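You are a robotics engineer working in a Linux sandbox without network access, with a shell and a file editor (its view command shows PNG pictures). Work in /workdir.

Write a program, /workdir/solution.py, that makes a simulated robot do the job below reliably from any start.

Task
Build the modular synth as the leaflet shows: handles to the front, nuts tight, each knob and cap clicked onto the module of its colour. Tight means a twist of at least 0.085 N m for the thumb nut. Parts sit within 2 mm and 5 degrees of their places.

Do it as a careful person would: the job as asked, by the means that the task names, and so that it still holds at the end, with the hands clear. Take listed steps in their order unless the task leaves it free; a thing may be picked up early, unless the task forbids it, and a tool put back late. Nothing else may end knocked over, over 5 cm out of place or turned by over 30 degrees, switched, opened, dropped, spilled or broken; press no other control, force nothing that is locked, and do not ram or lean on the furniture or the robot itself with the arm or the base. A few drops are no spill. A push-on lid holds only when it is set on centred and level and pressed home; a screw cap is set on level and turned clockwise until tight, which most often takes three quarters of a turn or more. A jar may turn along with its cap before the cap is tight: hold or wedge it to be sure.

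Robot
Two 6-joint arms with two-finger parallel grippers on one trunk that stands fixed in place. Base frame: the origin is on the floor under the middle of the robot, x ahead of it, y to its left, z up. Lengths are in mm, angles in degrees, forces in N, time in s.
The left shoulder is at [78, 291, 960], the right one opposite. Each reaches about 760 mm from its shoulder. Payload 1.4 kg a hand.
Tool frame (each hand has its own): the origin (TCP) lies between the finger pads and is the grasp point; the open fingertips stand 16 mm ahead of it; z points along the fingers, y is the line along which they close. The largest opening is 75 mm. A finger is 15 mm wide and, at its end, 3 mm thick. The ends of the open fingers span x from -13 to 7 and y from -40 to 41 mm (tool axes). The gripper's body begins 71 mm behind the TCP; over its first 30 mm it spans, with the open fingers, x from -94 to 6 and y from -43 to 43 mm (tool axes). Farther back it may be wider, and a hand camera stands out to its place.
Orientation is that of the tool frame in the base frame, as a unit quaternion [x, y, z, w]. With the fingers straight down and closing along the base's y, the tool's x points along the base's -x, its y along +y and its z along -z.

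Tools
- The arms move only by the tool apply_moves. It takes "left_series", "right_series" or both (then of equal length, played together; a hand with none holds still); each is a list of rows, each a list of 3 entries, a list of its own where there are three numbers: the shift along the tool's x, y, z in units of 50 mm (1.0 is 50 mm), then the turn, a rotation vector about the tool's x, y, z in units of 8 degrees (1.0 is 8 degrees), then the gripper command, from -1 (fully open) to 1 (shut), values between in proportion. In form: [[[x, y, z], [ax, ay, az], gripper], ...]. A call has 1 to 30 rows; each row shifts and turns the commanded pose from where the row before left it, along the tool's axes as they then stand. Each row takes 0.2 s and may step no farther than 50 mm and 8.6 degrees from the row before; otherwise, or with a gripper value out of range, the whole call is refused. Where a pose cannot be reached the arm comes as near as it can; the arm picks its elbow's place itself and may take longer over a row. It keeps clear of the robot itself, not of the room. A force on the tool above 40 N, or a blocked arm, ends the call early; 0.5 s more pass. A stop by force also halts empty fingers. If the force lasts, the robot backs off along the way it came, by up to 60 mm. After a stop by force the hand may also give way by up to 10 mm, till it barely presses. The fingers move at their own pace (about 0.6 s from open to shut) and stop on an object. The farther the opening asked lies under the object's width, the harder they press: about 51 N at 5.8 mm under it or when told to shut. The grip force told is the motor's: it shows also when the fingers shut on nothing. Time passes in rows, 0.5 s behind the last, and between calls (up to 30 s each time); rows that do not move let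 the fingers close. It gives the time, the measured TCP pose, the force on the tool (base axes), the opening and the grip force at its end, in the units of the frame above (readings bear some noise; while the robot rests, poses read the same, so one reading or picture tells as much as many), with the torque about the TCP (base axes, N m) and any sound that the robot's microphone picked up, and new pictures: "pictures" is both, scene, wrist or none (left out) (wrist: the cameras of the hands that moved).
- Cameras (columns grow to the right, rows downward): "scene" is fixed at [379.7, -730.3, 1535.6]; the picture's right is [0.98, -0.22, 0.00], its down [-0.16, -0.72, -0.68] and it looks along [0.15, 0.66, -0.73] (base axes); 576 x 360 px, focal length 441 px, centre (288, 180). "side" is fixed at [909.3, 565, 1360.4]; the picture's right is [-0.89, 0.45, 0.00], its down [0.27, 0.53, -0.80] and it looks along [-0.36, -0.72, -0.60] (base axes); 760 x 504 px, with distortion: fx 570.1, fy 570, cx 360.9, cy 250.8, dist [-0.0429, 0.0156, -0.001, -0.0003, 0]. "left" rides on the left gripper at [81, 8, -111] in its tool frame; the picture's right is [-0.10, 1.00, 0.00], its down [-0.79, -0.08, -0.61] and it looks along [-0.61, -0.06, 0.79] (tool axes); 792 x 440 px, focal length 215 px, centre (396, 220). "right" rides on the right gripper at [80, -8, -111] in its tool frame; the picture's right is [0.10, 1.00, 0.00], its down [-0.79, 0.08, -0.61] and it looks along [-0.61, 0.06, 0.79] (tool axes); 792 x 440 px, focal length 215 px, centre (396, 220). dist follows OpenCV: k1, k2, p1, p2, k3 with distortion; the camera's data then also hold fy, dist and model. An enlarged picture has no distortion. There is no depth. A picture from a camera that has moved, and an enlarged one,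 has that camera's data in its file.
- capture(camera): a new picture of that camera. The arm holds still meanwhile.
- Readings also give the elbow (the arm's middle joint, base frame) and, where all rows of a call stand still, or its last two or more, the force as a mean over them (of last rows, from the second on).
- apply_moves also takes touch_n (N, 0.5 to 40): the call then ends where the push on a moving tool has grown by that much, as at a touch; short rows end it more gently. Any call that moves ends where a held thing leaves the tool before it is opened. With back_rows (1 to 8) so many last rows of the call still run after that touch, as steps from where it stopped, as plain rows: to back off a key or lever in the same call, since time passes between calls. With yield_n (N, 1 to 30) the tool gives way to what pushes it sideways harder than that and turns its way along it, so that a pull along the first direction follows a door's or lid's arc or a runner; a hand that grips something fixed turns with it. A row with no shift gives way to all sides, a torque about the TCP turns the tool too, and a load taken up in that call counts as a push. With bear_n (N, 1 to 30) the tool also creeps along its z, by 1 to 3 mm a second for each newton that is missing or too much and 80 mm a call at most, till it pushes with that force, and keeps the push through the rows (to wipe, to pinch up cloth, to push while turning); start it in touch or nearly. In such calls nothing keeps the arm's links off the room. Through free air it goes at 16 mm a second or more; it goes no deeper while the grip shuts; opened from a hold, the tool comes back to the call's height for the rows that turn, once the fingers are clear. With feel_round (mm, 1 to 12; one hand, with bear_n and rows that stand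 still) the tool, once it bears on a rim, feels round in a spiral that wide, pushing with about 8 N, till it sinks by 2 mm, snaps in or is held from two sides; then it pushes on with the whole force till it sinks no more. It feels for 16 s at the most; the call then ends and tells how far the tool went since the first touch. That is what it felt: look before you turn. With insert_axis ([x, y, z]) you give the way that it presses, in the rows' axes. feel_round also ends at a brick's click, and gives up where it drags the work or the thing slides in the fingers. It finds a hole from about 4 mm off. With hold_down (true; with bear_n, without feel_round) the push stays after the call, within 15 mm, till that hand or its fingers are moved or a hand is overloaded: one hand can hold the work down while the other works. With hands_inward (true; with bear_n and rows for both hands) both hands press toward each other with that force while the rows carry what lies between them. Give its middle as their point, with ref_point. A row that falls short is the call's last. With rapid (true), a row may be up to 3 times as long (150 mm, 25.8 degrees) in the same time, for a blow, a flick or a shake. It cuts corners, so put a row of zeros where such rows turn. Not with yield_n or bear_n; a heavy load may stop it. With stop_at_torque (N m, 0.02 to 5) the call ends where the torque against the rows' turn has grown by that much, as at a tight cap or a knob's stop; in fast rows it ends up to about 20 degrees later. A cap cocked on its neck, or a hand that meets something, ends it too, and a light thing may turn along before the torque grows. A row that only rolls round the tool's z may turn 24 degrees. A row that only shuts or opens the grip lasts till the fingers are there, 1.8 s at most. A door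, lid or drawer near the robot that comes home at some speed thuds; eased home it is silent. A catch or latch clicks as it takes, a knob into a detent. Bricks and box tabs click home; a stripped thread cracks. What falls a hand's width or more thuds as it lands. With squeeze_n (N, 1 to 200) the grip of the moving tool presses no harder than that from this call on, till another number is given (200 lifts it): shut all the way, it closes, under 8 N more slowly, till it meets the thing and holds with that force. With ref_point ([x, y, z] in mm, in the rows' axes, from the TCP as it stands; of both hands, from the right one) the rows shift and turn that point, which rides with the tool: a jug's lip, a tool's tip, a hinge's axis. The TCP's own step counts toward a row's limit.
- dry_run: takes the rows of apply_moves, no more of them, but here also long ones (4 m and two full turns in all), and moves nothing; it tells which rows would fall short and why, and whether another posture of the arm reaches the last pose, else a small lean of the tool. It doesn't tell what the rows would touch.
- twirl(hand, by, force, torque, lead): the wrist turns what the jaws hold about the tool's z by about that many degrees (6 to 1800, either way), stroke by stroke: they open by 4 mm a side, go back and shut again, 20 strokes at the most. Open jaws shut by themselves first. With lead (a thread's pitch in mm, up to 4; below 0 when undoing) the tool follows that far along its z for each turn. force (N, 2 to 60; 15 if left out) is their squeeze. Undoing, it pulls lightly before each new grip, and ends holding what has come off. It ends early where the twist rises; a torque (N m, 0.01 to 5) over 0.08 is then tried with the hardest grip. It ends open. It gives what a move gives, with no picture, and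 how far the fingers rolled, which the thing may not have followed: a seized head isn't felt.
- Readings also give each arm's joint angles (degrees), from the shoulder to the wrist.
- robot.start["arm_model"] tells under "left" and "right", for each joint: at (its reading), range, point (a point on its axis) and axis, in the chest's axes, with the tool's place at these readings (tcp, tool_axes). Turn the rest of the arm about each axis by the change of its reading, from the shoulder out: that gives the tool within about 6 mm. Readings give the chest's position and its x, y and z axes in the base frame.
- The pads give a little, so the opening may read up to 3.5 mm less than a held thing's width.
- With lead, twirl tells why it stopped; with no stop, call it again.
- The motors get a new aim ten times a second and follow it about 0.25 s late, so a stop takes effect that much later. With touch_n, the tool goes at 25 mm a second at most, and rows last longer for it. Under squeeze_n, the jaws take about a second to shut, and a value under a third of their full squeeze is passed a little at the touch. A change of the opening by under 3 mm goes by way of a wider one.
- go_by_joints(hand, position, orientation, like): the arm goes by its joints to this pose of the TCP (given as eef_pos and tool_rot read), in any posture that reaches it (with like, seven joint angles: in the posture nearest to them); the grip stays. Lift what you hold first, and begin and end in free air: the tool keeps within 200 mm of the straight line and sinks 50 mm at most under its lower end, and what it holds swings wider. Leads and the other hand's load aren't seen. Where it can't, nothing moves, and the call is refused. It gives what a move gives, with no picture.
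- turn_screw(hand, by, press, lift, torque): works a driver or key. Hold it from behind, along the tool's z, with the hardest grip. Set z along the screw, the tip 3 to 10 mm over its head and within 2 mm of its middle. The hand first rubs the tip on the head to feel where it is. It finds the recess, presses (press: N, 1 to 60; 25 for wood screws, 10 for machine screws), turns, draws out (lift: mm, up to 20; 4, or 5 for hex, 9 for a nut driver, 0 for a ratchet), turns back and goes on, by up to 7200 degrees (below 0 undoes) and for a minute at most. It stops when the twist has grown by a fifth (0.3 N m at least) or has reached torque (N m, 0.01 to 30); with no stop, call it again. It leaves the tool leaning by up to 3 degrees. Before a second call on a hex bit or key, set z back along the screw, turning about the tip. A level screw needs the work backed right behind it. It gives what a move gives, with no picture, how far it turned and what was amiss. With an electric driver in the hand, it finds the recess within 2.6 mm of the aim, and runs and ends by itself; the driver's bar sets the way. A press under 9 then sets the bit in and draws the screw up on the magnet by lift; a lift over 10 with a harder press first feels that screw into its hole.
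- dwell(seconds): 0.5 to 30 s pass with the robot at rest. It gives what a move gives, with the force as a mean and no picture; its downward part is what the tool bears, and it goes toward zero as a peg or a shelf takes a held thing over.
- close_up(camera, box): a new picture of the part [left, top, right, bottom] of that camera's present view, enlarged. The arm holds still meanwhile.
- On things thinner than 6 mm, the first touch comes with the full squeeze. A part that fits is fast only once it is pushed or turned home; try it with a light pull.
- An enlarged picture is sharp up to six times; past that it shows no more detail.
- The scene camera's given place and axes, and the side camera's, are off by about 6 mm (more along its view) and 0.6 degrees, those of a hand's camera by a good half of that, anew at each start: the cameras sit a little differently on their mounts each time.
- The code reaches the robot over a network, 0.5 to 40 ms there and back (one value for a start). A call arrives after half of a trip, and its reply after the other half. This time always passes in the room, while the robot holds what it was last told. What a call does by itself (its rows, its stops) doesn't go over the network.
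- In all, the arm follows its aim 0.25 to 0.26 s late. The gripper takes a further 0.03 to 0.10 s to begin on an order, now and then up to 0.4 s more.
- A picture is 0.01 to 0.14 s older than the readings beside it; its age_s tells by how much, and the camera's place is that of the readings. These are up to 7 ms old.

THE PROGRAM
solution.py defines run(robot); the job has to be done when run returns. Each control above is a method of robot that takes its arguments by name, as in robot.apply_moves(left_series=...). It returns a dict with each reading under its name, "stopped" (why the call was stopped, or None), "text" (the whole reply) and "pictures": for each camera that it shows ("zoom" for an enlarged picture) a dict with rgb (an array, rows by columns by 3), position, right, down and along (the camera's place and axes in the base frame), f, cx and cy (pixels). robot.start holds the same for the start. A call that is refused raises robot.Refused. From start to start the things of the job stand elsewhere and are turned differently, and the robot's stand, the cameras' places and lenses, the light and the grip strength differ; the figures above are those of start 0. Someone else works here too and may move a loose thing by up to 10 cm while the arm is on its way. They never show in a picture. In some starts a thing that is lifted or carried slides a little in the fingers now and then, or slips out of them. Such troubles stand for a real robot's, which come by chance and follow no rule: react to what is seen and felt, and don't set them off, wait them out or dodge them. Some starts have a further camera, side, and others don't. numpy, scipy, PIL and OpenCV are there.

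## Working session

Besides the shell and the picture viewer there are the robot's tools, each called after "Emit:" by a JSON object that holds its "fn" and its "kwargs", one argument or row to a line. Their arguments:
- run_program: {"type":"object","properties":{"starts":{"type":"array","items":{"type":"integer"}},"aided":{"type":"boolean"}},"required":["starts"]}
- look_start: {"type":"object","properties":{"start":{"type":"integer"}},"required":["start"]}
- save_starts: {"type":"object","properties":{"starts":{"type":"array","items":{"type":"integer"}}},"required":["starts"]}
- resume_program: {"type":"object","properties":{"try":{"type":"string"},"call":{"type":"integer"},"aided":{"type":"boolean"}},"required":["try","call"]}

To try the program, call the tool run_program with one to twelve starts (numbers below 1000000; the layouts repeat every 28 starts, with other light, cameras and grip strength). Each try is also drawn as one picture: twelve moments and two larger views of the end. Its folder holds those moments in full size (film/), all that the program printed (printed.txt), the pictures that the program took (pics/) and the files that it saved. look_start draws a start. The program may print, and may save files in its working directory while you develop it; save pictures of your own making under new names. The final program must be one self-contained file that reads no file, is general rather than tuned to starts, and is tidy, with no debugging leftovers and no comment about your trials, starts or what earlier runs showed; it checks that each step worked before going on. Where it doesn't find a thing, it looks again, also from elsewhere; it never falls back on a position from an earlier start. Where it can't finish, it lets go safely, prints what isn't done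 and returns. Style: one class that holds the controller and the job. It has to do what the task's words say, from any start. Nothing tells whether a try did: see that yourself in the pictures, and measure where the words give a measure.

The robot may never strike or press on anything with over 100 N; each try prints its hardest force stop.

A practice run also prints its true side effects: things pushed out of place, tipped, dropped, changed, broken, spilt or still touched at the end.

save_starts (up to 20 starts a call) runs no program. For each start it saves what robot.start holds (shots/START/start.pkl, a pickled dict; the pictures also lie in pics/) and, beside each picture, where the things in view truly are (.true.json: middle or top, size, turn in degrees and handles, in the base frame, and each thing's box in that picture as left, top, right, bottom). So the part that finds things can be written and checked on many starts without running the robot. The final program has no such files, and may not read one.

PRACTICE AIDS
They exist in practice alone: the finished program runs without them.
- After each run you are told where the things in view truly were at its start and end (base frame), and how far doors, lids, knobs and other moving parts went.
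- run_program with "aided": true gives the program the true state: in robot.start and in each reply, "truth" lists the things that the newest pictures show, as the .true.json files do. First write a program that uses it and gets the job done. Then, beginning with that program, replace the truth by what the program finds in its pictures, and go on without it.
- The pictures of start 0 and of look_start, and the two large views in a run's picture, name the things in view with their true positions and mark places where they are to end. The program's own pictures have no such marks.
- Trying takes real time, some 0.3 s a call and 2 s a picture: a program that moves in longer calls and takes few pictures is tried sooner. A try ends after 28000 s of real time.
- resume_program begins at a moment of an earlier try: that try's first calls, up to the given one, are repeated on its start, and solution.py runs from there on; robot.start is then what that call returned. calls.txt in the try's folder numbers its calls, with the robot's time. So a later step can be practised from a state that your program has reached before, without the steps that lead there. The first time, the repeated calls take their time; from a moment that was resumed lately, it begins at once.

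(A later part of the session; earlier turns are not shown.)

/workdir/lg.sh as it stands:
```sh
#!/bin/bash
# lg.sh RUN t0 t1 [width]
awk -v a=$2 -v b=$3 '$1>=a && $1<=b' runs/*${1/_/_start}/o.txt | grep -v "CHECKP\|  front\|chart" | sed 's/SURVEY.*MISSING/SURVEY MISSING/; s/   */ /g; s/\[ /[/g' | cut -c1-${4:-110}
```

```bash
cd /workdir && python ov.py 024_34 024_35 024_39
```

```text
##### 024_34x52
  60 survey missing []
60 CASE: 23.5 [638.8 48.4 -7.3] -> [438 20 -7.3] ('left', '[-34 109 53] h-0 l28 <board l h-38 l12 e72> v-0.2e94 <yellow l h-15 l12 e83> v-0.4e109 <case l h-7 l28 e57>x
141 board: <board l h16 l12 e94> v-1.6e75[0.4 -0.2][0.4 0 ]
178 red: <red l h30 l36 e41>
  !!! 197 c248 the left arm was stopped: the held thing left the tool [ mount insert travel cross move send insist]x
  207 survey missing []
207 red: <red l h30 l32 e44>
  !!! 229 c276 the left arm was stopped: the held thing left the tool [ mount insert travel cross move send insist]x
  238 survey missing []
238 red: <red l h33 l28 e43> v-0.6e118[0.5 0.4][0.3 0 ]
281 blue: <blue r h10 l12 e54> v-1.4e64[0.5 0.2][0.5 0 ]
327 yellow: <yellow l h1 l12 e60> v-0.5e80[0.3 0.1][0.1 0 ]
367 white: <white r h-2 l16 e62> v-1.0e97[0.7 0.3][0.2 0 ]
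411 nut: <nut l h-15 l12 e100> v3.4e65[0.5 4.1] Sl11l12:[0.4 4.4] 1 5 7 9 6 5 5 5 5 8 10 4 6 -18T1.2 -26T0.6x
585 nut: <nut r h90 l16 e106> v3.2e65[0.5 4.3] Sr11l20:[0.4 4.4] 6 4 4 7 6 7 5 10 5 7 5 9 9 4 -10T1.2 -20T0.6[1.2 0.6]
773 nut:xxx
  !!! 788 c697 the nut is not seen where it was expected [ mount fetch pick grasp straddle track]xxxxx
  795 survey missing []
795 nut: <nut l h15 l16 e121> v2.1e63[0.2 4 ] Sl9l20:[0.6 4.5] 7 7 6 5 7 4 5 7 7 8 10 9 5 10 5 6 8 5 -18T0.9 -19T0.7[0.2 -0.3]
1003 nut:x <nut l h-1 l20 e52> v3.1e57[0.4 4.2] Sl8l28:[0.9 4.6] 6 9 6 8 9 7 6 5 6 7 7 6 10 6 10 5 10 7 6 5 -11T0.7 8 -16T0.7 -10T0.7[1.1 0.6]
1242 red knob: <red r h16 l28 e112> SNAP v-0.8e56
1282 red knob: <red r h-0 l24 e111>x SNAP v-0.7e61
1320 blue knob: <blue l h-14 l13 e119> SNAP v-0.4e69
1360 blue knob: <blue r h15 l16 e117> SNAP v-0.2e62
1396 yellow knob: <yellow l h-15 l16 e114> SNAP v-0.2e64
1438 yellow knob:
  !!! 1457 c1195 something is in the way to the yellow knob [ mount fetch pick grasp straddle hover insist]
  1464 survey missing []
1464 yellow knob: <yellow r h75 l11 e84> SNAP v-0.8e69
1506 cap: <cap r h34 l12 e108> v1.0e68[0.4 1.4] SNAP p10
1535 cap: <cap l h-2 l20 e96> SNAP v-0.8e61
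1583 END calls 1319 real 2249
##### 024_35x60
  61 survey missing []
61 CASE: 21.0 [530.3 100.2 -7.1] -> [390 60 -7.1] ('left', '[-32 109 53] h-0 l1 <board l h-21 l13 e119> v1.1e133 <nut r h30 l12 e74> v-1.0e100 <case l h-7 l12 e82>x
149 board: <board l h-15 l12 e131> v-0.6e96[0.7 0 ]xx
  !!! 183 c239 the board is not on its seat [ mount inspect]x29
  298 survey missing ['board']
298 board:
  !!! 298 c345 no board is found [ mount fetch insist]x28
  379 survey missing ['board', 'yellow module']
379 board:
  !!! 379 c443 no board is found [ mount fetch insist]x
  391 survey missing []
391 board: <board l h-5 l12 e135> v0.1e96[0.5 0.1][0.4 0 ]
427 red: <red l h-38 l12 e66> v-0.6e117[0.9 0.5][0.4 0 ]
463 blue: <blue r h95 l12 e89> v0.3e58[1 1.6]x[1.3 1.2]
503 yellow: <yellow l h-0 l12 e96> v-0.4e99[0.4 0.4][0.4 0 ]
545 white: <white r h6 l16 e60> v-0.6e94[0.2 0.3][0.1 0 ]
585 nut: <nut l h-0 l12 e116> v3.6e88[0.2 4.1] Sl11l12:[0.1 4.3] 6 6 6 7 3 5 7 7 8 6 5 10 4 -17T1.2 -3T0.8[0.2 1 ]
748 nut:
  !!! 766 c815 the fingers didnt close on the nut [ mount fetch pick grasp insist]
  774 survey missing []
774 nut:xxx
  !!! 780 c827 the nut is not seen where it was expected [ mount fetch pick grasp straddle track]x134
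  857 survey missing ['nut']
857 nut: <nut l h-30 l16 e144> v2.3e64[0.3 3.8] Sl10l20:[0.3 4.6] 6 9 6 7 9 7 4 8 3 8 7 6 6 4 8 -18T1.1x -12T0.7[0.2 0.3]
1038 nut: <nut l h-30 l20 e53>
  !!! 1050 c1192 the nut cant be brought to its place as it is held [ mount insert best_of insist]
1050 ABORT
1050 END calls 1192 real 1683
##### 024_39x76
  74 survey missing []
74 CASE: 13.6 [461 22.5 -96.4] -> [390 20 -96.4] ('left', '[-63 -49 53] h90 l12 <board l h-87 l12 e109> v-0.2e66 <case l h-6 l12 e86>xxx
128 board: <board l h0 l12 e65> v-1.3e77[0.6 -0 ][0.4 0 ]
164 red: <red l h84 l16 e75> v-0.1e63[0.4 0.4][0.4 0 ]
197 blue: <blue r h-14 l12 e91> v6.5e57 <blue l h46 l12 e125>x v-1.6e79[0.8 0.2][0.5 0.1]
276 yellow: <yellow l h19 l16 e58> v-1.3e94[0.7 -0.1][0.4 0 ]
312 white: <white r h96 l12 e98> v-1.5e75[0.8 -0.2][0.8 -0 ]
356 nut: <nut r h15 l12 e115> v4.2e62[0.9 4.9] Sr11l12:[0.2 4.7] 5 6 6 1 9 3 9 7 5 9 6 6 10 7 -15T1.1 -16T0.8x[0.4 0.7]
536 nut: <nut l h-15 l12 e82> v3.8e80[0.7 4.4] Sr11l-8:[0.5 4.3] 6 1 6 5 2 7 2 6 6 3 7 5 4 2 6 -15T1.3x -21T0.6x[0.4 0.4]
739 nut: <nut l h-15 l20 e116> v4.6e63[0.9 4.7] Sr11l12:[0.4 4.5] 7 2 5 5 4 6 9 6 9 5 7 8 4 1 -16T1.0 -20T0.3[0.4 -0.1]
924 nut: <nut l h-60 l12 e140> v4.3e65[1 4.8] Sl11l12:[1 5.1] 5 6 6 6 6 10 6 7 3 9 5 2 5 9 -14T1.9 -23T1.2[1 0.8]
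1106 red knob: <red r h16 l16 e130> SNAP v0.2e57
1148 red knob:xx
  File "solution.py", line 1687, in run
    experiment(b) if 'experiment' in globals() else b.build()
                                                    ~~~~~~~^^
  File "solution.py", line 1585, in build
    all(step.done or self.attempt(self.mount, step) for step in self.steps)
    ~~~^^^^^^^^^^^^^^^^^^^^^^^^^^^^^^^^^^^^^^^^^^^^^^^^^^^^^^^^^^^^^^^^^^^^
  File "solution.py", line 1585, in <genexpr>
    all(step.done or self.attempt(self.mount, step) for step in self.steps)
                     ~~~~~~~~~~~~^^^^^^^^^^^^^^^^^^
  File "solution.py", line 1572, in attempt
    action(*arguments)
    ~~~~~~^^^^^^^^^^^^
  File "solution.py", line 1608, in g
    r=f(self,*a,**k)
  File "solution.py", line 1511, in mount
    arm = self.fetch(step)
  File "solution.py", line 1374, in fetch
    self.pick(plan)
    ~~~~~~~~~^^^^^^
  File "solution.py", line 1330, in pick
    self.grasp(plan.arm, plan.thing, plan.grip)
    ~~~~~~~~~~^^^^^^^^^^^^^^^^^^^^^^^^^^^^^^^^^
  File "solution.py", line 1608, in g
    r=f(self,*a,**k)
  File "solution.py", line 1321, in grasp
    self.straddle(arm, thing, grip)
    ~~~~~~~~~~~~~^^^^^^^^^^^^^^^^^^
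  File "solution.py", line 1318, in straddle
    self.hover(arm, thing, grip.pose, 1, within=1.8)
    ~~~~~~~~~~^^^^^^^^^^^^^^^^^^^^^^^^^^^^^^^^^^^^^^
  File "solution.py", line 1295, in hover
    self.track(arm, thing)
    ~~~~~~~~~~^^^^^^^^^^^^
  File "solution.py", line 893, in track
    if not self.follow(arm, thing) and not (thing.parent.kind and self.find_on_host(arm, thing)):
           ~~~~~~~~~~~^^^^^^^^^^^^
  File "solution.py", line 887, in follow
    if self.measure(arm, thing):
       ~~~~~~~~~~~~^^^^^^^^^^^^
  File "solution.py", line 872, in measure
    fit = self.match(arm, thing, views)
  File "solution.py", line 1608, in g
    r=f(self,*a,**k)
  File "solution.py", line 861, in match
    fit = locate(shown, shape, guess, inv(spread), reach, yaws, blockers)
  File "solution.py", line 476, in locate
    starts = [start for yaw in yaws for start in likely_shifts(views[0], shape, guess @ level(yaw=yaw), reach, blockers)]
                                                 ~~~~~~~~~~~~~^^^^^^^^^^^^^^^^^^^^^^^^^^^^^^^^^^^^^^^^^^^^^^^^^^^^^^^^^^
  File "solution.py", line 457, in likely_shifts
    rise = sample(measure, places + line.normals[index, None]) - sample(measure, places - line.normals[index, None])
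           ~~~~~~^^^^^^^^^^^^^^^^^^^^^^^^^^^^^^^^^^^^^^^^^^^^^
  File "solution.py", line 332, in sample
    return cv2.remap(image, places[..., 0], places[..., 1], cv2.INTER_LINEAR, borderMode=cv2.BORDER_REPLICATE)
           ~~~~~~~~~^^^^^^^^^^^^^^^^^^^^^^^^^^^^^^^^^^^^^^^^^^^^^^^^^^^^^^^^^^^^^^^^^^^^^^^^^^^^^^^^^^^^^^^^^^
cv2.error: OpenCV(4.12.0) /io/opencv/modules/imgproc/src/imgwarp.cpp:1713: error: (-215:Assertion failed) dst.cols < SHRT_MAX && dst.rows < SHRT_MAX && src.cols


1170 END calls 1002 real 1693
```

View /workdir/runs/024_start34/film.png

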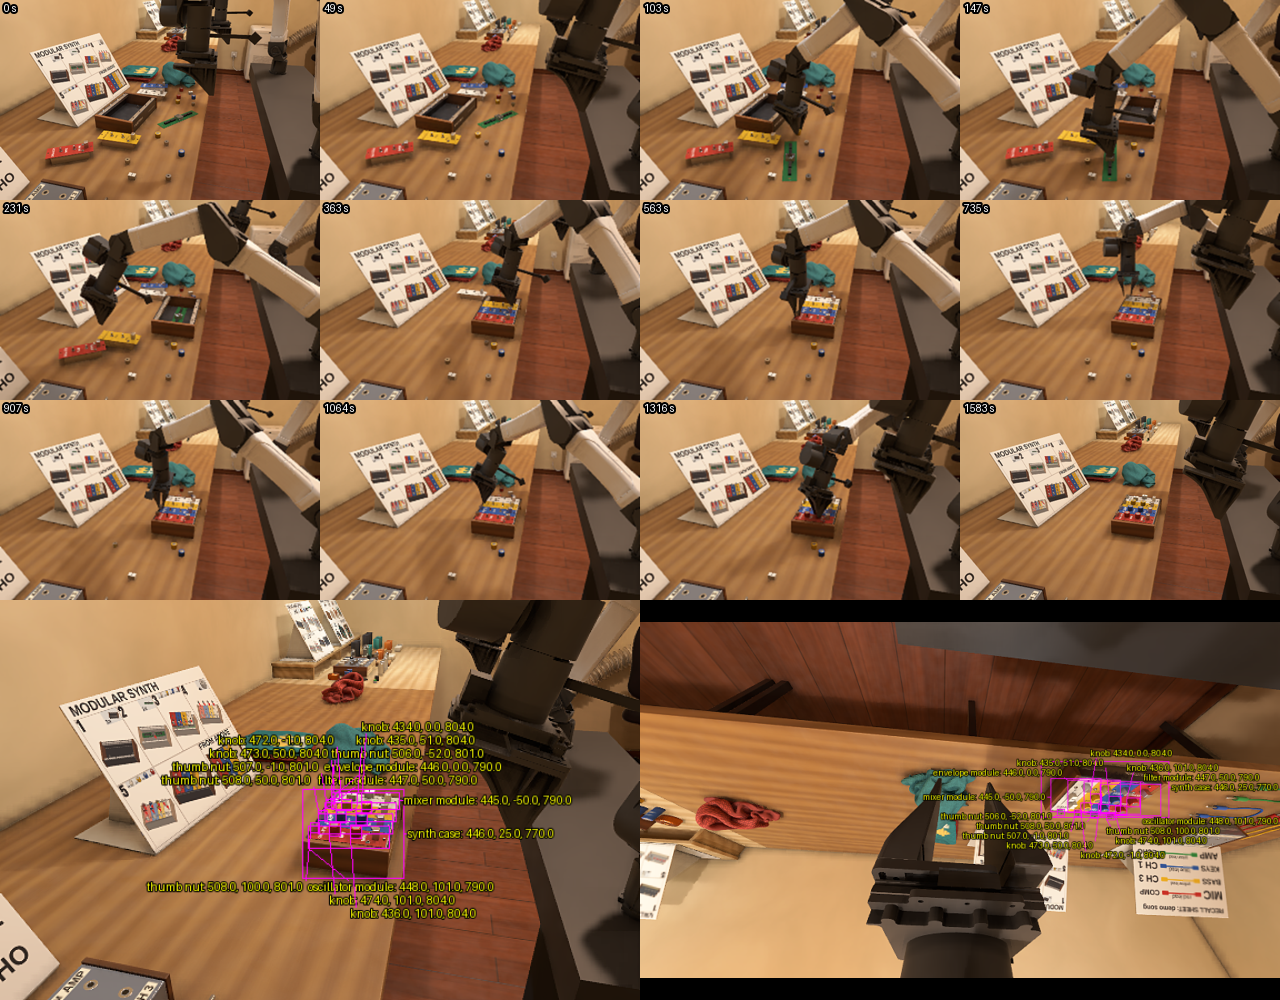

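```bash
cd /workdir && ./lg.sh 024_34 178 262 170; echo; ./lg.sh 024_35 165 190 170
```

```text
178 #123 l case sh 0.92 n 4000 sur 2.2 d [0.7 -0.2 1.9 -0.1 -0.1 0. ]
178 #124 l board sh 0.77 n 703 sur 1.5 d [0.2 -0.2 0. -0.1 0.8 -0.1]
178 misfit [0.4 0. ]
178 misfit [0.4 0. ]
178 === MOUNT red module [0. 76.3]
178 PLAN red module [717. 320.] 7.1 left [673. 294. 786.] h30 l36 rest None
186 #125 l red module sh 0.96 n 595 sur 1.7 d [0.1 -1.2 1.9 0.3 -0.3 -0.1]
188 #126 l red module sh 0.98 n 589 sur 1.0 d [-0.9 -0.3 0.6 0.2 -0.1 -0. ]
190 #127 l red module sh 0.98 n 473 sur 2.1 d [0.2 1.1 0.9 0.2 -0. 0.3]
191 #128 l red module sh 0.99 n 562 sur 0.7 d [-0.1 0.1 0.5 0. -0. 0.1]
192 #129 l red module sh 0.98 n 527 sur 1.2 d [-0.3 0.5 -0.4 0.2 0. 0.1]
193 grasped red module l [673. 293. 786.] h30 l36 F [5.4, -0.5, 3.7] Tz -0.08 w 13.4 elb 41.0
193 in hand [-0.3 -0.6 0.7 0.1 -0.1 -0.2]
194 #130 l red module sh 0.99 n 471 sur 0.4 d [0.4 -0.2 0. 0.1 -0.1 0.2]
197 STOPPED stopped in row 8 (left hand): the held thing left the tool; the commanded pose is now the measured one
197 !!! SETBACK call 248 Setback: the left arm was stopped: stopped in row 8 (left hand): the held thing left the tool; the commanded pose is now the measured one. ['atte
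207 #131 wide left
207 #132 l yellow module sh 0.84 n 596 sur 0.6 d [-0.1 -0.5 1. 0. -0.3 0. ]
207 #133 l red module sh 0.96 n 519 sur 0.5 d [2.2 0.6 -0. 0.2 -0.1 0.5]
207 #134 l red module BAD sh 0.68 n 372 sur 2.6 d [-0.2 2. 2.4 1. -0.2 1. ]
207 SURVEY MISSING [] z 738.6
207 === MOUNT red module [0. 76.3]
207 PLAN red module [700. 315.] 5.2 left [656. 289. 785.] h31 l32 rest None
216 #136 l red module sh 0.95 n 577 sur 0.3 d [-0.6 -0.4 0. 0.1 0.1 0. ]
218 #137 l red module sh 0.98 n 511 sur 2.1 d [-0. 0.3 1.9 0.1 -0.1 -0. ]
219 #138 l red module sh 0.97 n 627 sur 1.2 d [-0.2 0.3 -0.7 0.1 -0. 0.1]
221 #139 l red module sh 0.98 n 577 sur 1.7 d [0.5 0. 0.9 0.1 -0.1 -0. ]
222 #140 l red module sh 0.99 n 599 sur 0.6 d [-0.4 0.2 -0.1 0. 0.1 -0. ]
223 #141 l red module sh 0.99 n 491 sur 1.2 d [-0.3 0.3 -0.7 0. 0. -0. ]
224 #142 l red module sh 0.98 n 496 sur 1.9 d [0.4 -0. 1.1 0.1 -0.1 0.1]
225 grasped red module l [656. 290. 786.] h30 l32 F [-5.1, -0.2, -0.9] Tz -0.02 w 13.1 elb 44.0
225 in hand [0.1 0.5 1.1 -0. -0.2 -0.2]
227 #143 l red module sh 0.97 n 459 sur 1.9 d [1.2 0.5 0.9 -0. -0.3 -0.7]
229 STOPPED stopped in row 8 (left hand): the held thing left the tool; the commanded pose is now the measured one
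229 !!! SETBACK call 276 Setback: the left arm was stopped: stopped in row 8 (left hand): the held thing left the tool; the commanded pose is now the measured one. ['atte
238 #144 wide left
238 #145 l yellow module sh 0.85 n 601 sur 0.2 d [-0.3 0.4 -0.6 -0. 0. 0. ]
238 #146 l red module sh 0.96 n 577 sur 0.3 d [3.1 -0.7 -0.4 0.1 0. 2.6]
238 #147 l red module BAD sh 0.69 n 407 sur 2.5 d [0.3 1. 2.6 1.1 -0.1 3.1]
238 SURVEY MISSING [] z 738.4
238 === MOUNT red module [0. 76.3]
238 PLAN red module [683. 307.] 3.9 left [641. 281. 786.] h33 l28 rest None
247 #149 l red module sh 0.95 n 565 sur 0.5 d [-0.1 -0.9 -0.3 -0. 0.1 0.1]
250 #150 l red module sh 0.98 n 530 sur 2.3 d [0. 0.1 2.2 0.1 -0.2 -0.1]
251 #151 l red module sh 0.96 n 615 sur 0.8 d [-0.2 0.5 -0.2 0. 0.1 0.1]
252 #152 l red module sh 0.98 n 579 sur 1.1 d [-0.1 0.3 0.7 0. 0. -0.1]
254 #153 l red module sh 0.98 n 517 sur 2.6 d [-0.7 -0.1 -1.7 0. 0.1 0. ]
255 grasped red module l [639. 281. 786.] h33 l28 F [8.7, -1.8, 3.8] Tz 0.06 w 13.4 elb 43.0
255 in hand [-0.8 0.9 0.7 0.2 0.1 -0.1]
256 #154 l red module sh 0.97 n 455 sur 0.7 d [0.2 0.6 0.1 0. -0.2 -0.6]

168 #126 l case sh 0.94 n 2734 sur 1.7 d [1.8 2.4 -0. 0.1 0.1 0.3]
168 #127 l board sh 0.81 n 679 sur 0.6 d [0. -0. 0.2 -0. -0.4 -0.2]
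170 #128 l case sh 0.96 n 2760 sur 0.8 d [-0.1 -0.6 0. -0.1 0. -0. ]
172 #129 l case sh 0.97 n 2714 sur 1.2 d [-0.8 -0.5 0.3 0.1 0. 0. ]
174 #130 l case sh 0.96 n 2684 sur 1.2 d [0.5 -0.1 0.4 -0.1 -0.1 -0. ]
174 #131 l board sh 0.79 n 664 sur 0.8 d [-0.2 -0. -0. -0. -0.6 0. ]
178 lowered -0.6 [0.2 0. ] l [403. 58. 770.] h-0 l12 F [-6.5, 2.6, 5.7] Tz 0.11 w 20.9 elb 96.0
178 #132 l case sh 0.97 n 2777 sur 1.0 d [-0.1 0.5 -0.6 -0.1 0.1 0. ]
178 #133 l board sh 0.79 n 647 sur 0.6 d [0.1 0. 0. -0. 0.5 -0.1]
178 misfit [0.7 0. ]
183 #134 l case sh 0.64 n 2769 sur 2.0 d [0.6 -0.4 1.7 -0.1 -0.1 0. ]
183 #135 l board BAD sh 0.16 n 150 sur 6.7 d [-1.3 -2.3 -0.6 0.1 2.4 0.1]
183 #136 l board BAD sh 0.75 n 630 sur 6.4 d [-1.8 0.7 26. 0.1 -1.2 0.1]
183 !!! SETBACK call 239 Setback: the board is not on its seat. ['attempt', 'mount', 'inspect']
```

```bash
cd /workdir && cat src/c_models.py src/d_vision.py
```

```text
# ---------------------------------------------------------------- the kit
# A thing's frame lies in the middle of its underside, with x to the synth's rear and y to its left.

RAIL_TOP, PANEL_TOP, PANEL = 52.0, 26.6, 2.1
SLOTS = dict(red=76.3, blue=25.43, yellow=-25.43, white=-76.3)
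KNOB_COLOURS = ("red", "blue", "yellow")
SHAFTS, LEVERS = ((26, 0), (-12, 0)), ((24, 11), (-8, -11))
LETTERING = np.array([(-72.5, y, z) for y in np.arange(37, 89, 0.7) for z in range(24, 33)])


def case_solids():
    solids = [box(-70, 70, -102.25, 102.25, 6.88, 6.9, "blue"), box(-70, 70, -104, 104, 4, 6.3),
              box(-72, -71.98, -104, 104, 3.8, 51.95, "any")]
    for s, stud in ((-1, 5.95), (1, 9.15)):
        profile = [(1.8, RAIL_TOP + 0.2), (1.8, RAIL_TOP + stud - 1), (1, RAIL_TOP + stud)]
        solids += [box(s * 55.3, s * 68, -102.2, 102.2, RAIL_TOP, RAIL_TOP + 0.02, "light"),
                   box(s * 55.7, s * 68, -103, 103, 44, 51.6), box(s * 68, s * 71.5, -103, 103, 4, 51.3),
                   rounded_box(-74.2, 74.2, s * 102.3, s * 114.3, 0.2, 54.35, 2, "any"),
                   drum(0, s * 80.2, 4.92, 10.8, 10.82, "any"), drum(0, s * 80.2, 2, 11, 17.4)]
        solids += [lathed(s * 61.25, y, profile, "any", 16) for y in SLOTS.values()]
    return solids


def board_solids():
    solids = [box(-20, 20, -90, 90, 0.6, 1.6, "green"), box(-14, 14, -11, 11, 1.6, 13.6)]
    for s in (-1, 1):
        solids += [drum(0, s * 80, 2.8, 1.6, 1.62, "any")]
        solids += [box(-4.4, 4.4, s * y, s * (y + 23.7), 2, 8.9, "dark") for y in (18.15, 46.1)]
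    return solids + [box(-13.9, 13.9, y - 0.9, y + 0.9, 14.4, 14.42, "light") for y in range(-10, 11, 5)]


def module_solids(colour):
    solids = [prism(list(product((-66.23, 66.23), (-24.9, 24.9))), -1.53, 0, colour, sharp=True),
              box(-51, 51, -22, 22, -PANEL_TOP, -2), rounded_box(-52.9, -41.1, -6.95, 6.95, 0.2, 20.05, 1.2, "any")]
    for s in (-1, 1):
        solids += [drum(s * 61.25, 0, 2.66, 0, 0.02, "any"), drum(-35.95, s * 15.96, 3.94, 0, 2.18, "any", sharp=True),
                   drum(-35.95, s * 15.96, 1.65, 2.16, 2.18, "dark")]
    if colour in KNOB_COLOURS:
        solids += [lathed(x, y, [(2.97, 2.1), (2.97, 12), (2.1, 13)], "any") for x, y in SHAFTS]
    else:
        for x, y in LEVERS:
            solids += [box(-19.93, 35.8, y - 0.93, y + 0.93, 0.42, 0.44, "dark"),
                       rounded_box(x - 4.93, x + 4.93, y - 2.9, y + 2.9, 0, 2, 0.4, "dark"),
                       box(x - 2.35, x + 2.35, y - 0.75, y + 0.75, 2.1, 10.8, "any")]
    return moved(solids, level(z=PANEL_TOP))


def knob_solids(colour):
    return [lathed(0, 0, [(9.58, 0), (9.55, 15), (9.3, 15.6), (8.6, 15.95)], colour),
            drum(0, 0, 6.46, 16.13, 16.15, "any")]


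def nut_solids():
    return [drum(0, 0, 7.55, 3.1, 14, "any", sharp=True), drum(0, 0, 2.27, 14.03, 14.05, "dark"), drum(0, 0, 4.5, 0, 3)]


def cap_solids():
    return [rounded_box(-9.97, 9.97, -6.53, 6.53, 0, 13.7, 1.25, "any"),
            box(-0.69, 0.69, -5.5, 5.5, 13.76, 13.78, "dark")]


def tool_at(place, heading=0.0, lean=0.0):
    """A tool pose with the fingers down, leaning so that they point out along the heading."""
    return frame(place, rot((0, 0, heading)) @ rot((0, 180 - lean, 0)))


PAD = np.array([1.0, 0.0, 8.0])  # where the fingertips hold a thing, in the tool's frame
LEANS = range(-8, 49, 4)


def kind_of(solids, tint, face, holds, symmetry=1, entry=0.0):
    """A kind of thing.

    Seen from above it has a face (length, breadth, height) of a tint. A hold is (place, heading, width).
    It looks the same at so many turns as its symmetry says, and meets its seat at the entry height.
    """
    shape = shape_of(solids, 1.2 if face[0] > 30 else 0.5)
    low, high = shape.corners.min(0), shape.corners.max(0)
    grips = [Record(pose=tool_at(place, heading, lean) @ frame(-PAD), width=width)
             for place, heading, width in holds for lean in LEANS]
    return Record(shape=shape, tint=tint, face=face, small=face[0] < 30, round=symmetry > 2, grips=grips, entry=entry,
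                  cloud=np.array(list(product(*(np.linspace(a, b, int(2 + (b - a) / 15)) for a, b in zip(low, high))))),
                  spins=np.array([level(yaw=-360 * k / symmetry) for k in range(symmetry)]))


CASE_HOLDS = [hold for s, end in product((-1, 1), repeat=2) for hold in (
    ((31 * end, 108.7 * s, 45), 90 + 90 * end, 12), ((63.4 * s, 48 * end, 45), -90 * end, 17))]
HANDLE_HOLDS = [((-47, 0, PANEL_TOP + 13), 90 * k, 12 if k % 2 else 14) for k in range(4)]
KINDS = {
    "board": kind_of(board_solids(), "green", (40, 180, 2), [((0, 0, 16), 0, 22), ((0, 0, 13), 90, 28)], 2, 6.6),
    **{f"{colour} module": kind_of(module_solids(colour), colour, (132, 50, PANEL_TOP), HANDLE_HOLDS, 1, 9.4)
       for colour in SLOTS},
    "case": kind_of(case_solids(), "dark", (110, 205, RAIL_TOP), CASE_HOLDS),
    **{f"{colour} knob": kind_of(knob_solids(colour), colour, (19, 19, 16), [((0, 0, 11.5), 0, 19)], 24, 10.5)
       for colour in KNOB_COLOURS},
    "cap": kind_of(cap_solids(), "white", (20, 13, 14), [((0, 0, 11), 0, 13), ((0, 0, 11), 90, 20)], 2, 8.8),
    "nut": kind_of(nut_solids(), "metal", (15, 15, 14), [((0, 0, 11.5), 0, 15)], 24, 7.3),
}

# The leaflet's steps: the kind of part, what it goes on, and its seat there.
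LEAFLET = [
    ("board", "case", level(z=11)),
    *((f"{colour} module", "case", level(0, y, RAIL_TOP + PANEL - PANEL_TOP)) for colour, y in SLOTS.items()),
    *(("nut", "case", level(61.25, SLOTS[colour], RAIL_TOP + PANEL)) for colour in ("red", "white", "blue", "yellow")),
    *((f"{colour} knob", f"{colour} module", level(x, y, PANEL_TOP + 2)) for colour in KNOB_COLOURS for x, y in SHAFTS),
    *(("cap", "white module", level(x, y, PANEL_TOP + 2)) for x, y in LEVERS),
]


# ---------------------------------------------------------------- outlines in pictures

def view_of(picture):
    return Record(rgb=picture["rgb"], smooth=cv2.GaussianBlur(picture["rgb"].astype(np.float32), (0, 0), 0.7),
                  f=picture["f"], centre=np.array([picture["cx"], picture["cy"]]) - 0.5,
                  size=np.array(picture["rgb"].shape[1::-1]))


def pixels(view, points):
    """Where points of the camera's frame show, as column and row of the picture's array."""
    return points[..., :2] / np.maximum(points[..., 2:], 1.0) * view.f + view.centre


def in_view(view, points, border=3):
    places = pixels(view, points)
    return (points[..., 2] > 20) & (places > border).all(-1) & (places < view.size - 1 - border).all(-1)


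def unblocked(points, blockers):
    """Which points of the camera's frame lie behind none of the blockers, each (shape, pose, margin)."""
    free = np.ones(len(points), bool)
    for shape, pose, margin in blockers:
        free[free] = ~hidden(shape, inv(pose)[:3, 3], carry(inv(pose), points[free]), margin)
    return free


def sample(image, places):
    places = places.astype(np.float32)
    return cv2.remap(image, places[..., 0], places[..., 1], cv2.INTER_LINEAR, borderMode=cv2.BORDER_REPLICATE)


def likeness(rgb, paint):
    """A measure that is higher on the paint than on what is usually next to it."""
    r, g, b = np.moveaxis(np.log(rgb + 12.0), -1, 0)
    if paint == "red":
        return 1.3 * r - 1.8 * g + 0.5 * b
    if paint == "blue":
        return b - r
    if paint == "yellow":
        return 1.3 * g - b
    if paint == "green":
        return g - r
    if paint == "white":
        return b
    return (r + g + b) / (-3 if paint == "dark" else 3)


def outline(view, shape, pose, blockers):
    """The visible points of a shape's outline at a pose in the camera's frame, with inward normals."""
    eye = inv(pose)[:3, 3]
    facing = np.einsum("nij,nj->ni", shape.faces, eye - shape.points) > 0
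    index = np.flatnonzero(facing.any(1) & (shape.sharp | ~facing.all(1)))
    index = index[in_view(view, carry(pose, shape.points[index]))]
    index = index[~hidden(shape, eye, shape.points[index], -0.05)]
    index = index[unblocked(carry(pose, shape.points[index]), blockers)]
    points = shape.points[index]
    places = pixels(view, carry(pose, points))
    ways = (pixels(view, carry(pose, points + 0.01 * shape.steps[index])) - places) / 0.01
    lengths = norm(ways, axis=1) + 1e-9
    normals = ways[:, ::-1] * [1, -1] / lengths[:, None]
    inward = pixels(view, carry(pose, points - 0.01 * shape.faces[index].sum(1))) - places
    normals *= np.where((normals * inward).sum(1) < 0, -1, 1)[:, None]
    return Record(points=points, places=places, normals=normals, weights=np.minimum(lengths / 4, 1.5),
                  paints=np.where(facing[index].all(1), "any", shape.paints[index]))


def edge_strengths(image, line, reach):
    """For each outline point, how much each offset along its normal looks like its edge."""
    offsets = np.arange(-reach - 2, reach + 3)
    places = line.places[:, None] + offsets[:, None] * line.normals[:, None]
    along = (line.normals[:, ::-1] * [1, -1])[:, None]
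    colours = sum(sample(image, places + k * along) for k in (-1.2, 0, 1.2)) / 3
    steps = norm(colours[:, 3:-1] - colours[:, 1:-3], axis=2)
    strength = steps / (steps + 6 + 0.12 * colours[:, 2:-2].mean(2))
    for paint in set(line.paints) - {"any"}:
        chosen = line.paints == paint
        measure = likeness(colours[chosen], paint)
        full = 0.25 if paint in ("red", "blue", "yellow", "green") else 0.08
        strength[chosen] *= np.clip((measure[:, 4:] - measure[:, :-4]) / full, 0, 1)
    return steps, strength


def edge_candidates(image, line, reach):
    """The offsets, to a fraction of a pixel, and the scores of the edges near each outline point."""
    steps, strength = edge_strengths(image, line, reach + 1)
    before, here, after = steps[:, :-2], steps[:, 1:-1], steps[:, 2:]
    fraction = np.clip((after - before) / (2 * np.maximum(2 * here - before - after, 1e-6)), -0.5, 0.5)
    scores = np.where((here >= before) & (here > after), strength[:, 1:-1], 0.0)
    return np.arange(-reach, reach + 1) + fraction, np.where(scores > 0.25, scores, 0.0)


def misses(view, line, pose):
    """How far the pose has taken each outline point along its normal, and that by each nudge."""
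    arms = line.points @ pose[:3, :3].T
    points = arms + pose[:3, 3]
    depth = points[:, 2:]
    push = view.f / depth * np.c_[line.normals, -(line.normals * points[:, :2] / depth).sum(1)]
    gone = ((pixels(view, points) - line.places) * line.normals).sum(1)
    return gone, np.c_[push, np.radians(np.cross(arms, push))]


def refine(views, shape, pose, guess, trust, blockers=(), widths=(8, 4, 2, 1)):
    """Pulls a pose onto the edges in views from one camera place; trust weighs the gap from guess."""
    fit = Record(pose=pose, share=0.0, seen=0.0, trust=trust, marks=[])
    for width in widths:
        lines = [(view, outline(view, shape, fit.pose, blockers)) for view in views]
        found = [(view, line, *edge_candidates(view.smooth, line, int(2.5 * width) + 1))
                 for view, line in lines if len(line.points)]
        if not found:
            return fit
        for sigma in width * np.array([1.0, 0.8, 0.65]):
            fit.trust, pull, fit.marks = trust.copy(), trust @ gap(guess, fit.pose), []
            for view, line, offsets, scores in found:
                gone, slopes = misses(view, line, fit.pose)
                apart = offsets - gone[:, None]
                votes = scores ** 2 * np.exp(-0.5 * (apart / (1.5 * sigma)) ** 2)
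                best = np.arange(len(gone)), votes.argmax(1)
                weights = votes[best] * line.weights / (2 * max(sigma, 1.0))
                fit.trust += slopes.T @ (slopes * weights[:, None])
                pull += slopes.T @ (weights * apart[best])
                close = abs(apart[best]) < np.maximum(1.3, 0.3 * norm(slopes[:, :3], axis=1))
                fit.marks.append((view, line, offsets[best], (scores[best] > 0) & close))
            fit.pose = nudged(fit.pose, np.linalg.solve(fit.trust, pull))
    return scored(fit)


def scored(fit, ignored=()):
    """Notes how much of a fit's outline lies on edges, leaving out some paints."""
    weights = [(line.weights * ~np.isin(line.paints, ignored), hit) for _, line, _, hit in fit.marks]
    fit.seen = sum(weight[hit].sum() for weight, hit in weights)
    fit.share = fit.seen / (3 + sum(weight.sum() for weight, _ in weights))
    return fit


def likely_shifts(view, shape, pose, reach, blockers=(), count=3):
    """The best slides of the outline over a shrunken picture, up to reach mm, as (score, pose, pixel size)."""
    line = outline(view, shape, pose, blockers)
    if len(line.points) < 8:
        return []
    middle = carry(pose, line.points).mean(0)
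    span = reach * view.f / middle[2]
    shrink = float(np.clip(min(span / 12, np.ptp(line.places, axis=0).max() / 24), 1, 4))
    small = cv2.GaussianBlur(cv2.resize(view.smooth, None, fx=1 / shrink, fy=1 / shrink,
                                        interpolation=cv2.INTER_AREA), (0, 0), 0.8)
    steps = np.arange(-int(span / shrink) - 1, int(span / shrink) + 2)
    shifts = np.stack(np.meshgrid(steps, steps), -1).reshape(-1, 2)
    total = np.cumsum(line.weights)
    chosen = np.unique(np.searchsorted(total, np.linspace(0, total[-1], 160, endpoint=False)))
    scores = np.zeros(len(shifts))
    for paint in set(line.paints[chosen]):
        index = chosen[line.paints[chosen] == paint]
        measure = likeness(small, paint)
        places = ((line.places[index] + 0.5) / shrink - 0.5)[:, None] + shifts
        rise = sample(measure, places + line.normals[index, None]) - sample(measure, places - line.normals[index, None])
        rise = abs(rise) if paint == "any" else np.maximum(rise, 0)
        scores += (rise / (rise + 0.15)).sum(0) / len(chosen)
    grid = scores.reshape(len(steps), -1)
    peaks = np.flatnonzero((grid >= cv2.dilate(grid, np.ones((5, 5)))).ravel())
    return [(scores[k], nudged(pose, np.r_[shifts[k] * shrink * middle[2] / view.f, 0, 0, 0, 0]), shrink)
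            for k in peaks[np.argsort(-scores[peaks])[:count]]]


def trust_of(axes, shifts, turns):
    """The weight of a guess that may be off by so much along and about the given axes."""
    trust = np.zeros((6, 6))
    trust[:3, :3] = axes / np.square(shifts) @ axes.T
    trust[3:, 3:] = axes / np.square(turns) @ axes.T
    return trust


def locate(views, shape, guess, trust, reach, yaws=(0,), blockers=(), tries=3):
    """The best fit of a shape within reach mm of a guess; the first view is the widest."""
    starts = [start for yaw in yaws for start in likely_shifts(views[0], shape, guess @ level(yaw=yaw), reach, blockers)]
    starts = sorted(starts, key=lambda start: -start[0])[:tries]
    fits = [refine(views[:1], shape, pose, guess, trust, blockers, (3 * size + 2, 1.5 * size + 1, 2, 1.3))
            for score, pose, size in starts if score > 0.7 * starts[0][0]]
    best = max(fits, key=lambda fit: fit.share * np.sqrt(fit.seen)).pose if fits else guess
    return refine(views, shape, best, guess, trust, blockers, (3, 1.5, 1))
```

```bash
cd /workdir && python lv.py 024_35 2 0.9 133 134 135 136r; ./lg.sh 024_35 183 300 150 | head -70
```

```text
183 #134 l case sh 0.64 n 2769 sur 2.0 d [0.6 -0.4 1.7 -0.1 -0.1 0. ]
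183 #135 l board BAD sh 0.16 n 150 sur 6.7 d [-1.3 -2.3 -0.6 0.1 2.4 0.1]
183 #136 l board BAD sh 0.75 n 630 sur 6.4 d [-1.8 0.7 26. 0.1 -1.2 0.1]
183 !!! SETBACK call 239 Setback: the board is not on its seat. ['attempt', 'mount', 'inspect']
196 #137 wide left
196 #138 l case sh 0.83 n 823 sur 0.4 d [-1.1 -0.2 -0. 0. 0.1 -0.2]
196 #139 l yellow module sh 0.75 n 487 sur 0.7 d [-0.3 -0.7 1. -0. -0.1 -0.1]
196 #140 l blue module sh 0.94 n 532 sur 0.6 d [-0.2 -0.3 0.5 0. -0.1 0.1]
196 #141 l red module sh 0.94 n 690 sur 0.3 d [-0.7 -0.4 0.5 0.1 -0. 0. ]
196 #142 l board BAD sh 0.26 n 87 sur 0.2 d [16. -1.4 -0. 0. 0.1 -0.2]
196 #143 l board BAD sh 0.22 n 139 sur 0.2 d [2.1 0.8 -0.1 0. 0.1 -0.2]
196 #144 l board BAD sh 0.25 n 77 sur 0.3 d [18.7 12.7 -0. 0. 0.1 -0.1]
203 #145 wide left
203 #146 l yellow module sh 0.80 n 509 sur 0.8 d [0.5 0.6 0.1 0.1 -0.2 0.1]
203 #147 l white module BAD sh 0.42 n 365 sur 0.9 d [0.9 0.5 0.2 -0.1 -0. 0.1]
203 #148 l white module BAD sh 0.42 n 344 sur 0.5 d [0.9 0.7 0.2 -0.1 -0.1 0.2]
203 #149 l white module BAD sh 0.42 n 358 sur 0.3 d [0.9 0.3 -0.1 -0.2 0. 0. ]
203 #150 l blue module sh 0.86 n 643 sur 0.4 d [1.2 0.5 0.2 0. -0. 0.1]
203 #151 l red module sh 0.85 n 583 sur 0.7 d [-0.4 -0.7 -0.5 0.2 -0.1 -0. ]
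203 #152 l board BAD sh 0.15 n 78 sur 5.5 d [9.9 -9.1 -2.3 0.9 3.2 0.1]
203 #153 l board BAD sh 0.29 n 189 sur 10.5 d [10.2 2.9 -1.5 1.1 6.8 -0.6]
203 #154 l board BAD sh 0.29 n 167 sur 9.6 d [11.9 11.4 -1.5 1.1 6.1 -0.5]
219 #155 wide right
219 #156 r case sh 0.94 n 1615 sur 1.9 d [1.1 0.1 -1.1 0.3 0.1 0.2]
219 #157 r blue module sh 0.90 n 518 sur 1.8 d [-0.5 -1.1 1.5 -0.1 -0.3 -0.1]
219 #158 r yellow module sh 0.95 n 748 sur 1.0 d [-0.5 -0.3 -0.4 -0.1 -0. -0.2]
219 #159 r white module sh 0.96 n 684 sur 0.9 d [-2. -0.3 1.4 -0.1 -0. 0.9]
219 #160 r white module BAD sh 0.66 n 426 sur 0.9 d [-2. -0.3 1.4 -0.1 -0. 0.9]
227 #161 wide right
227 #162 r case sh 0.92 n 985 sur 1.2 d [-0.7 1.3 -0.9 0. 0.2 0.1]
227 #163 r blue module sh 0.95 n 648 sur 0.8 d [-0. 0. 0.8 -0. -0.1 0.1]
227 #164 r yellow module sh 0.94 n 500 sur 0.5 d [-0.4 -0.5 -0. 0. 0.1 -0. ]
238 #165 wide left
238 #166 l case sh 0.80 n 984 sur 1.4 d [1.3 0.2 -1. -0.2 0.2 0.1]
238 #167 l red module sh 0.92 n 468 sur 1.3 d [-0.5 0.9 1.5 0.1 -0.1 -0. ]
238 #168 l white module sh 0.80 n 529 sur 0.9 d [-0.4 0.9 0.1 -0. -0. 0.2]
238 #169 l blue module sh 0.93 n 620 sur 0.9 d [-0.6 1.1 0.2 0.1 0.1 0. ]
238 #170 l board BAD sh 0.29 n 241 sur 12.4 d [0.5 -9. -5.9 -0.2 7.3 -0.5]
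238 #171 l board BAD sh 0.10 n 25 sur 0.2 d [19. 12.3 -0.1 -0. 0. -0.4]
238 #172 l board BAD sh 0.30 n 252 sur 12.7 d [2.4 8.1 -6. -0.2 7.4 -0.5]
244 #173 wide left
244 #174 l yellow module sh 0.96 n 548 sur 1.3 d [0.9 -0.5 1.6 0.1 -0.1 0. ]
244 #175 l red module sh 0.93 n 601 sur 0.8 d [0. -0.8 0.4 0. -0.1 0. ]
244 #176 l white module sh 0.80 n 737 sur 0.8 d [-0.6 0.6 -0. -0.1 -0.1 -0.1]
244 #177 l blue module sh 0.96 n 568 sur 0.7 d [-0.4 0.9 0.3 0.1 -0.1 -0. ]
254 #178 wide right
254 #179 r case sh 0.89 n 1098 sur 1.1 d [-1. -0.5 -1.4 -0.3 0.2 0. ]
254 #180 r white module sh 0.96 n 625 sur 0.7 d [-0.1 -0. 0.7 -0.1 -0.1 -0.1]
259 #181 wide right
259 #182 r blue module sh 0.98 n 436 sur 1.0 d [-0.1 0.9 1.2 -0.2 -0.1 0. ]
259 #183 r white module sh 0.97 n 806 sur 0.6 d [-0.4 0. 0.6 -0.1 -0.1 0.1]
269 #184 wide left
269 #185 l yellow module BAD sh 0.40 n 252 sur 3.9 d [4.6 -2.1 -2.3 -0.5 0.7 -0.4]
269 #186 l yellow module BAD sh 0.40 n 251 sur 3.1 d [4.3 -2. -2. -0.5 0.9 -0.5]
269 #187 l yellow module BAD sh 0.41 n 219 sur 2.0 d [4.4 -2. -2. -0.4 1. -0.6]
269 #188 l case sh 0.95 n 1078 sur 0.5 d [-0.4 -0.4 -0.7 -0.1 0.1 -0.2]
269 #189 l yellow module BAD sh 0.40 n 247 sur 3.0 d [-0.4 -1. -1.8 -0.6 0.8 -0.8]
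269 #190 l yellow module BAD sh 0.38 n 204 sur 0.3 d [4.7 -0.2 -0.5 -0.1 -0. -0.5]
269 #191 l yellow module BAD sh 0.40 n 250 sur 3.3 d [-22.2 -1. -2. -0.5 0.9 -0.9]
269 #192 l yellow module BAD sh 0.34 n 191 sur 1.0 d [-3.4 -0.7 -1.1 -0.4 0.2 -0.5]
269 #193 l yellow module BAD sh 0.37 n 199 sur 1.3 d [-5.6 -1.2 -1.6 -0.5 0.1 -0.5]
269 #194 l yellow module BAD sh 0.36 n 182 sur 0.9 d [-6.1 -0.9 -1.1 -0.4 0. -0.5]
269 #195 l board BAD sh 0.24 n 198 sur 0.7 d [0.4 -2. -0.2 0. 0.3 0.2]
269 #196 l board BAD sh 0.25 n 207 sur 1.2 d [-1.7 0.5 1.6 0.1 0.2 0.2]
269 #197 l board BAD sh 0.24 n 202 sur 0.8 d [-3.4 19.9 -0.5 -0.1 0.4 0.2]
280 #198 wide left
280 #199 l red module sh 0.84 n 547 sur 0.9 d [0.7 0.1 1.1 0.1 -0.2 0. ]
280 #200 l yellow module sh 0.94 n 547 sur 1.0 d [-2.8 -1.3 -0.5 0. -0.3 -0.3]
280 #201 l yellow module BAD sh 0.72 n 376 sur 1.0 d [-2.8 -1.2 -0.4 0.2 -0.2 -0.3]
280 #202 l board BAD sh 0.37 n 182 sur 9.1 d [13.7 -1.2 -4.3 -1. 5.6 0.4]
```

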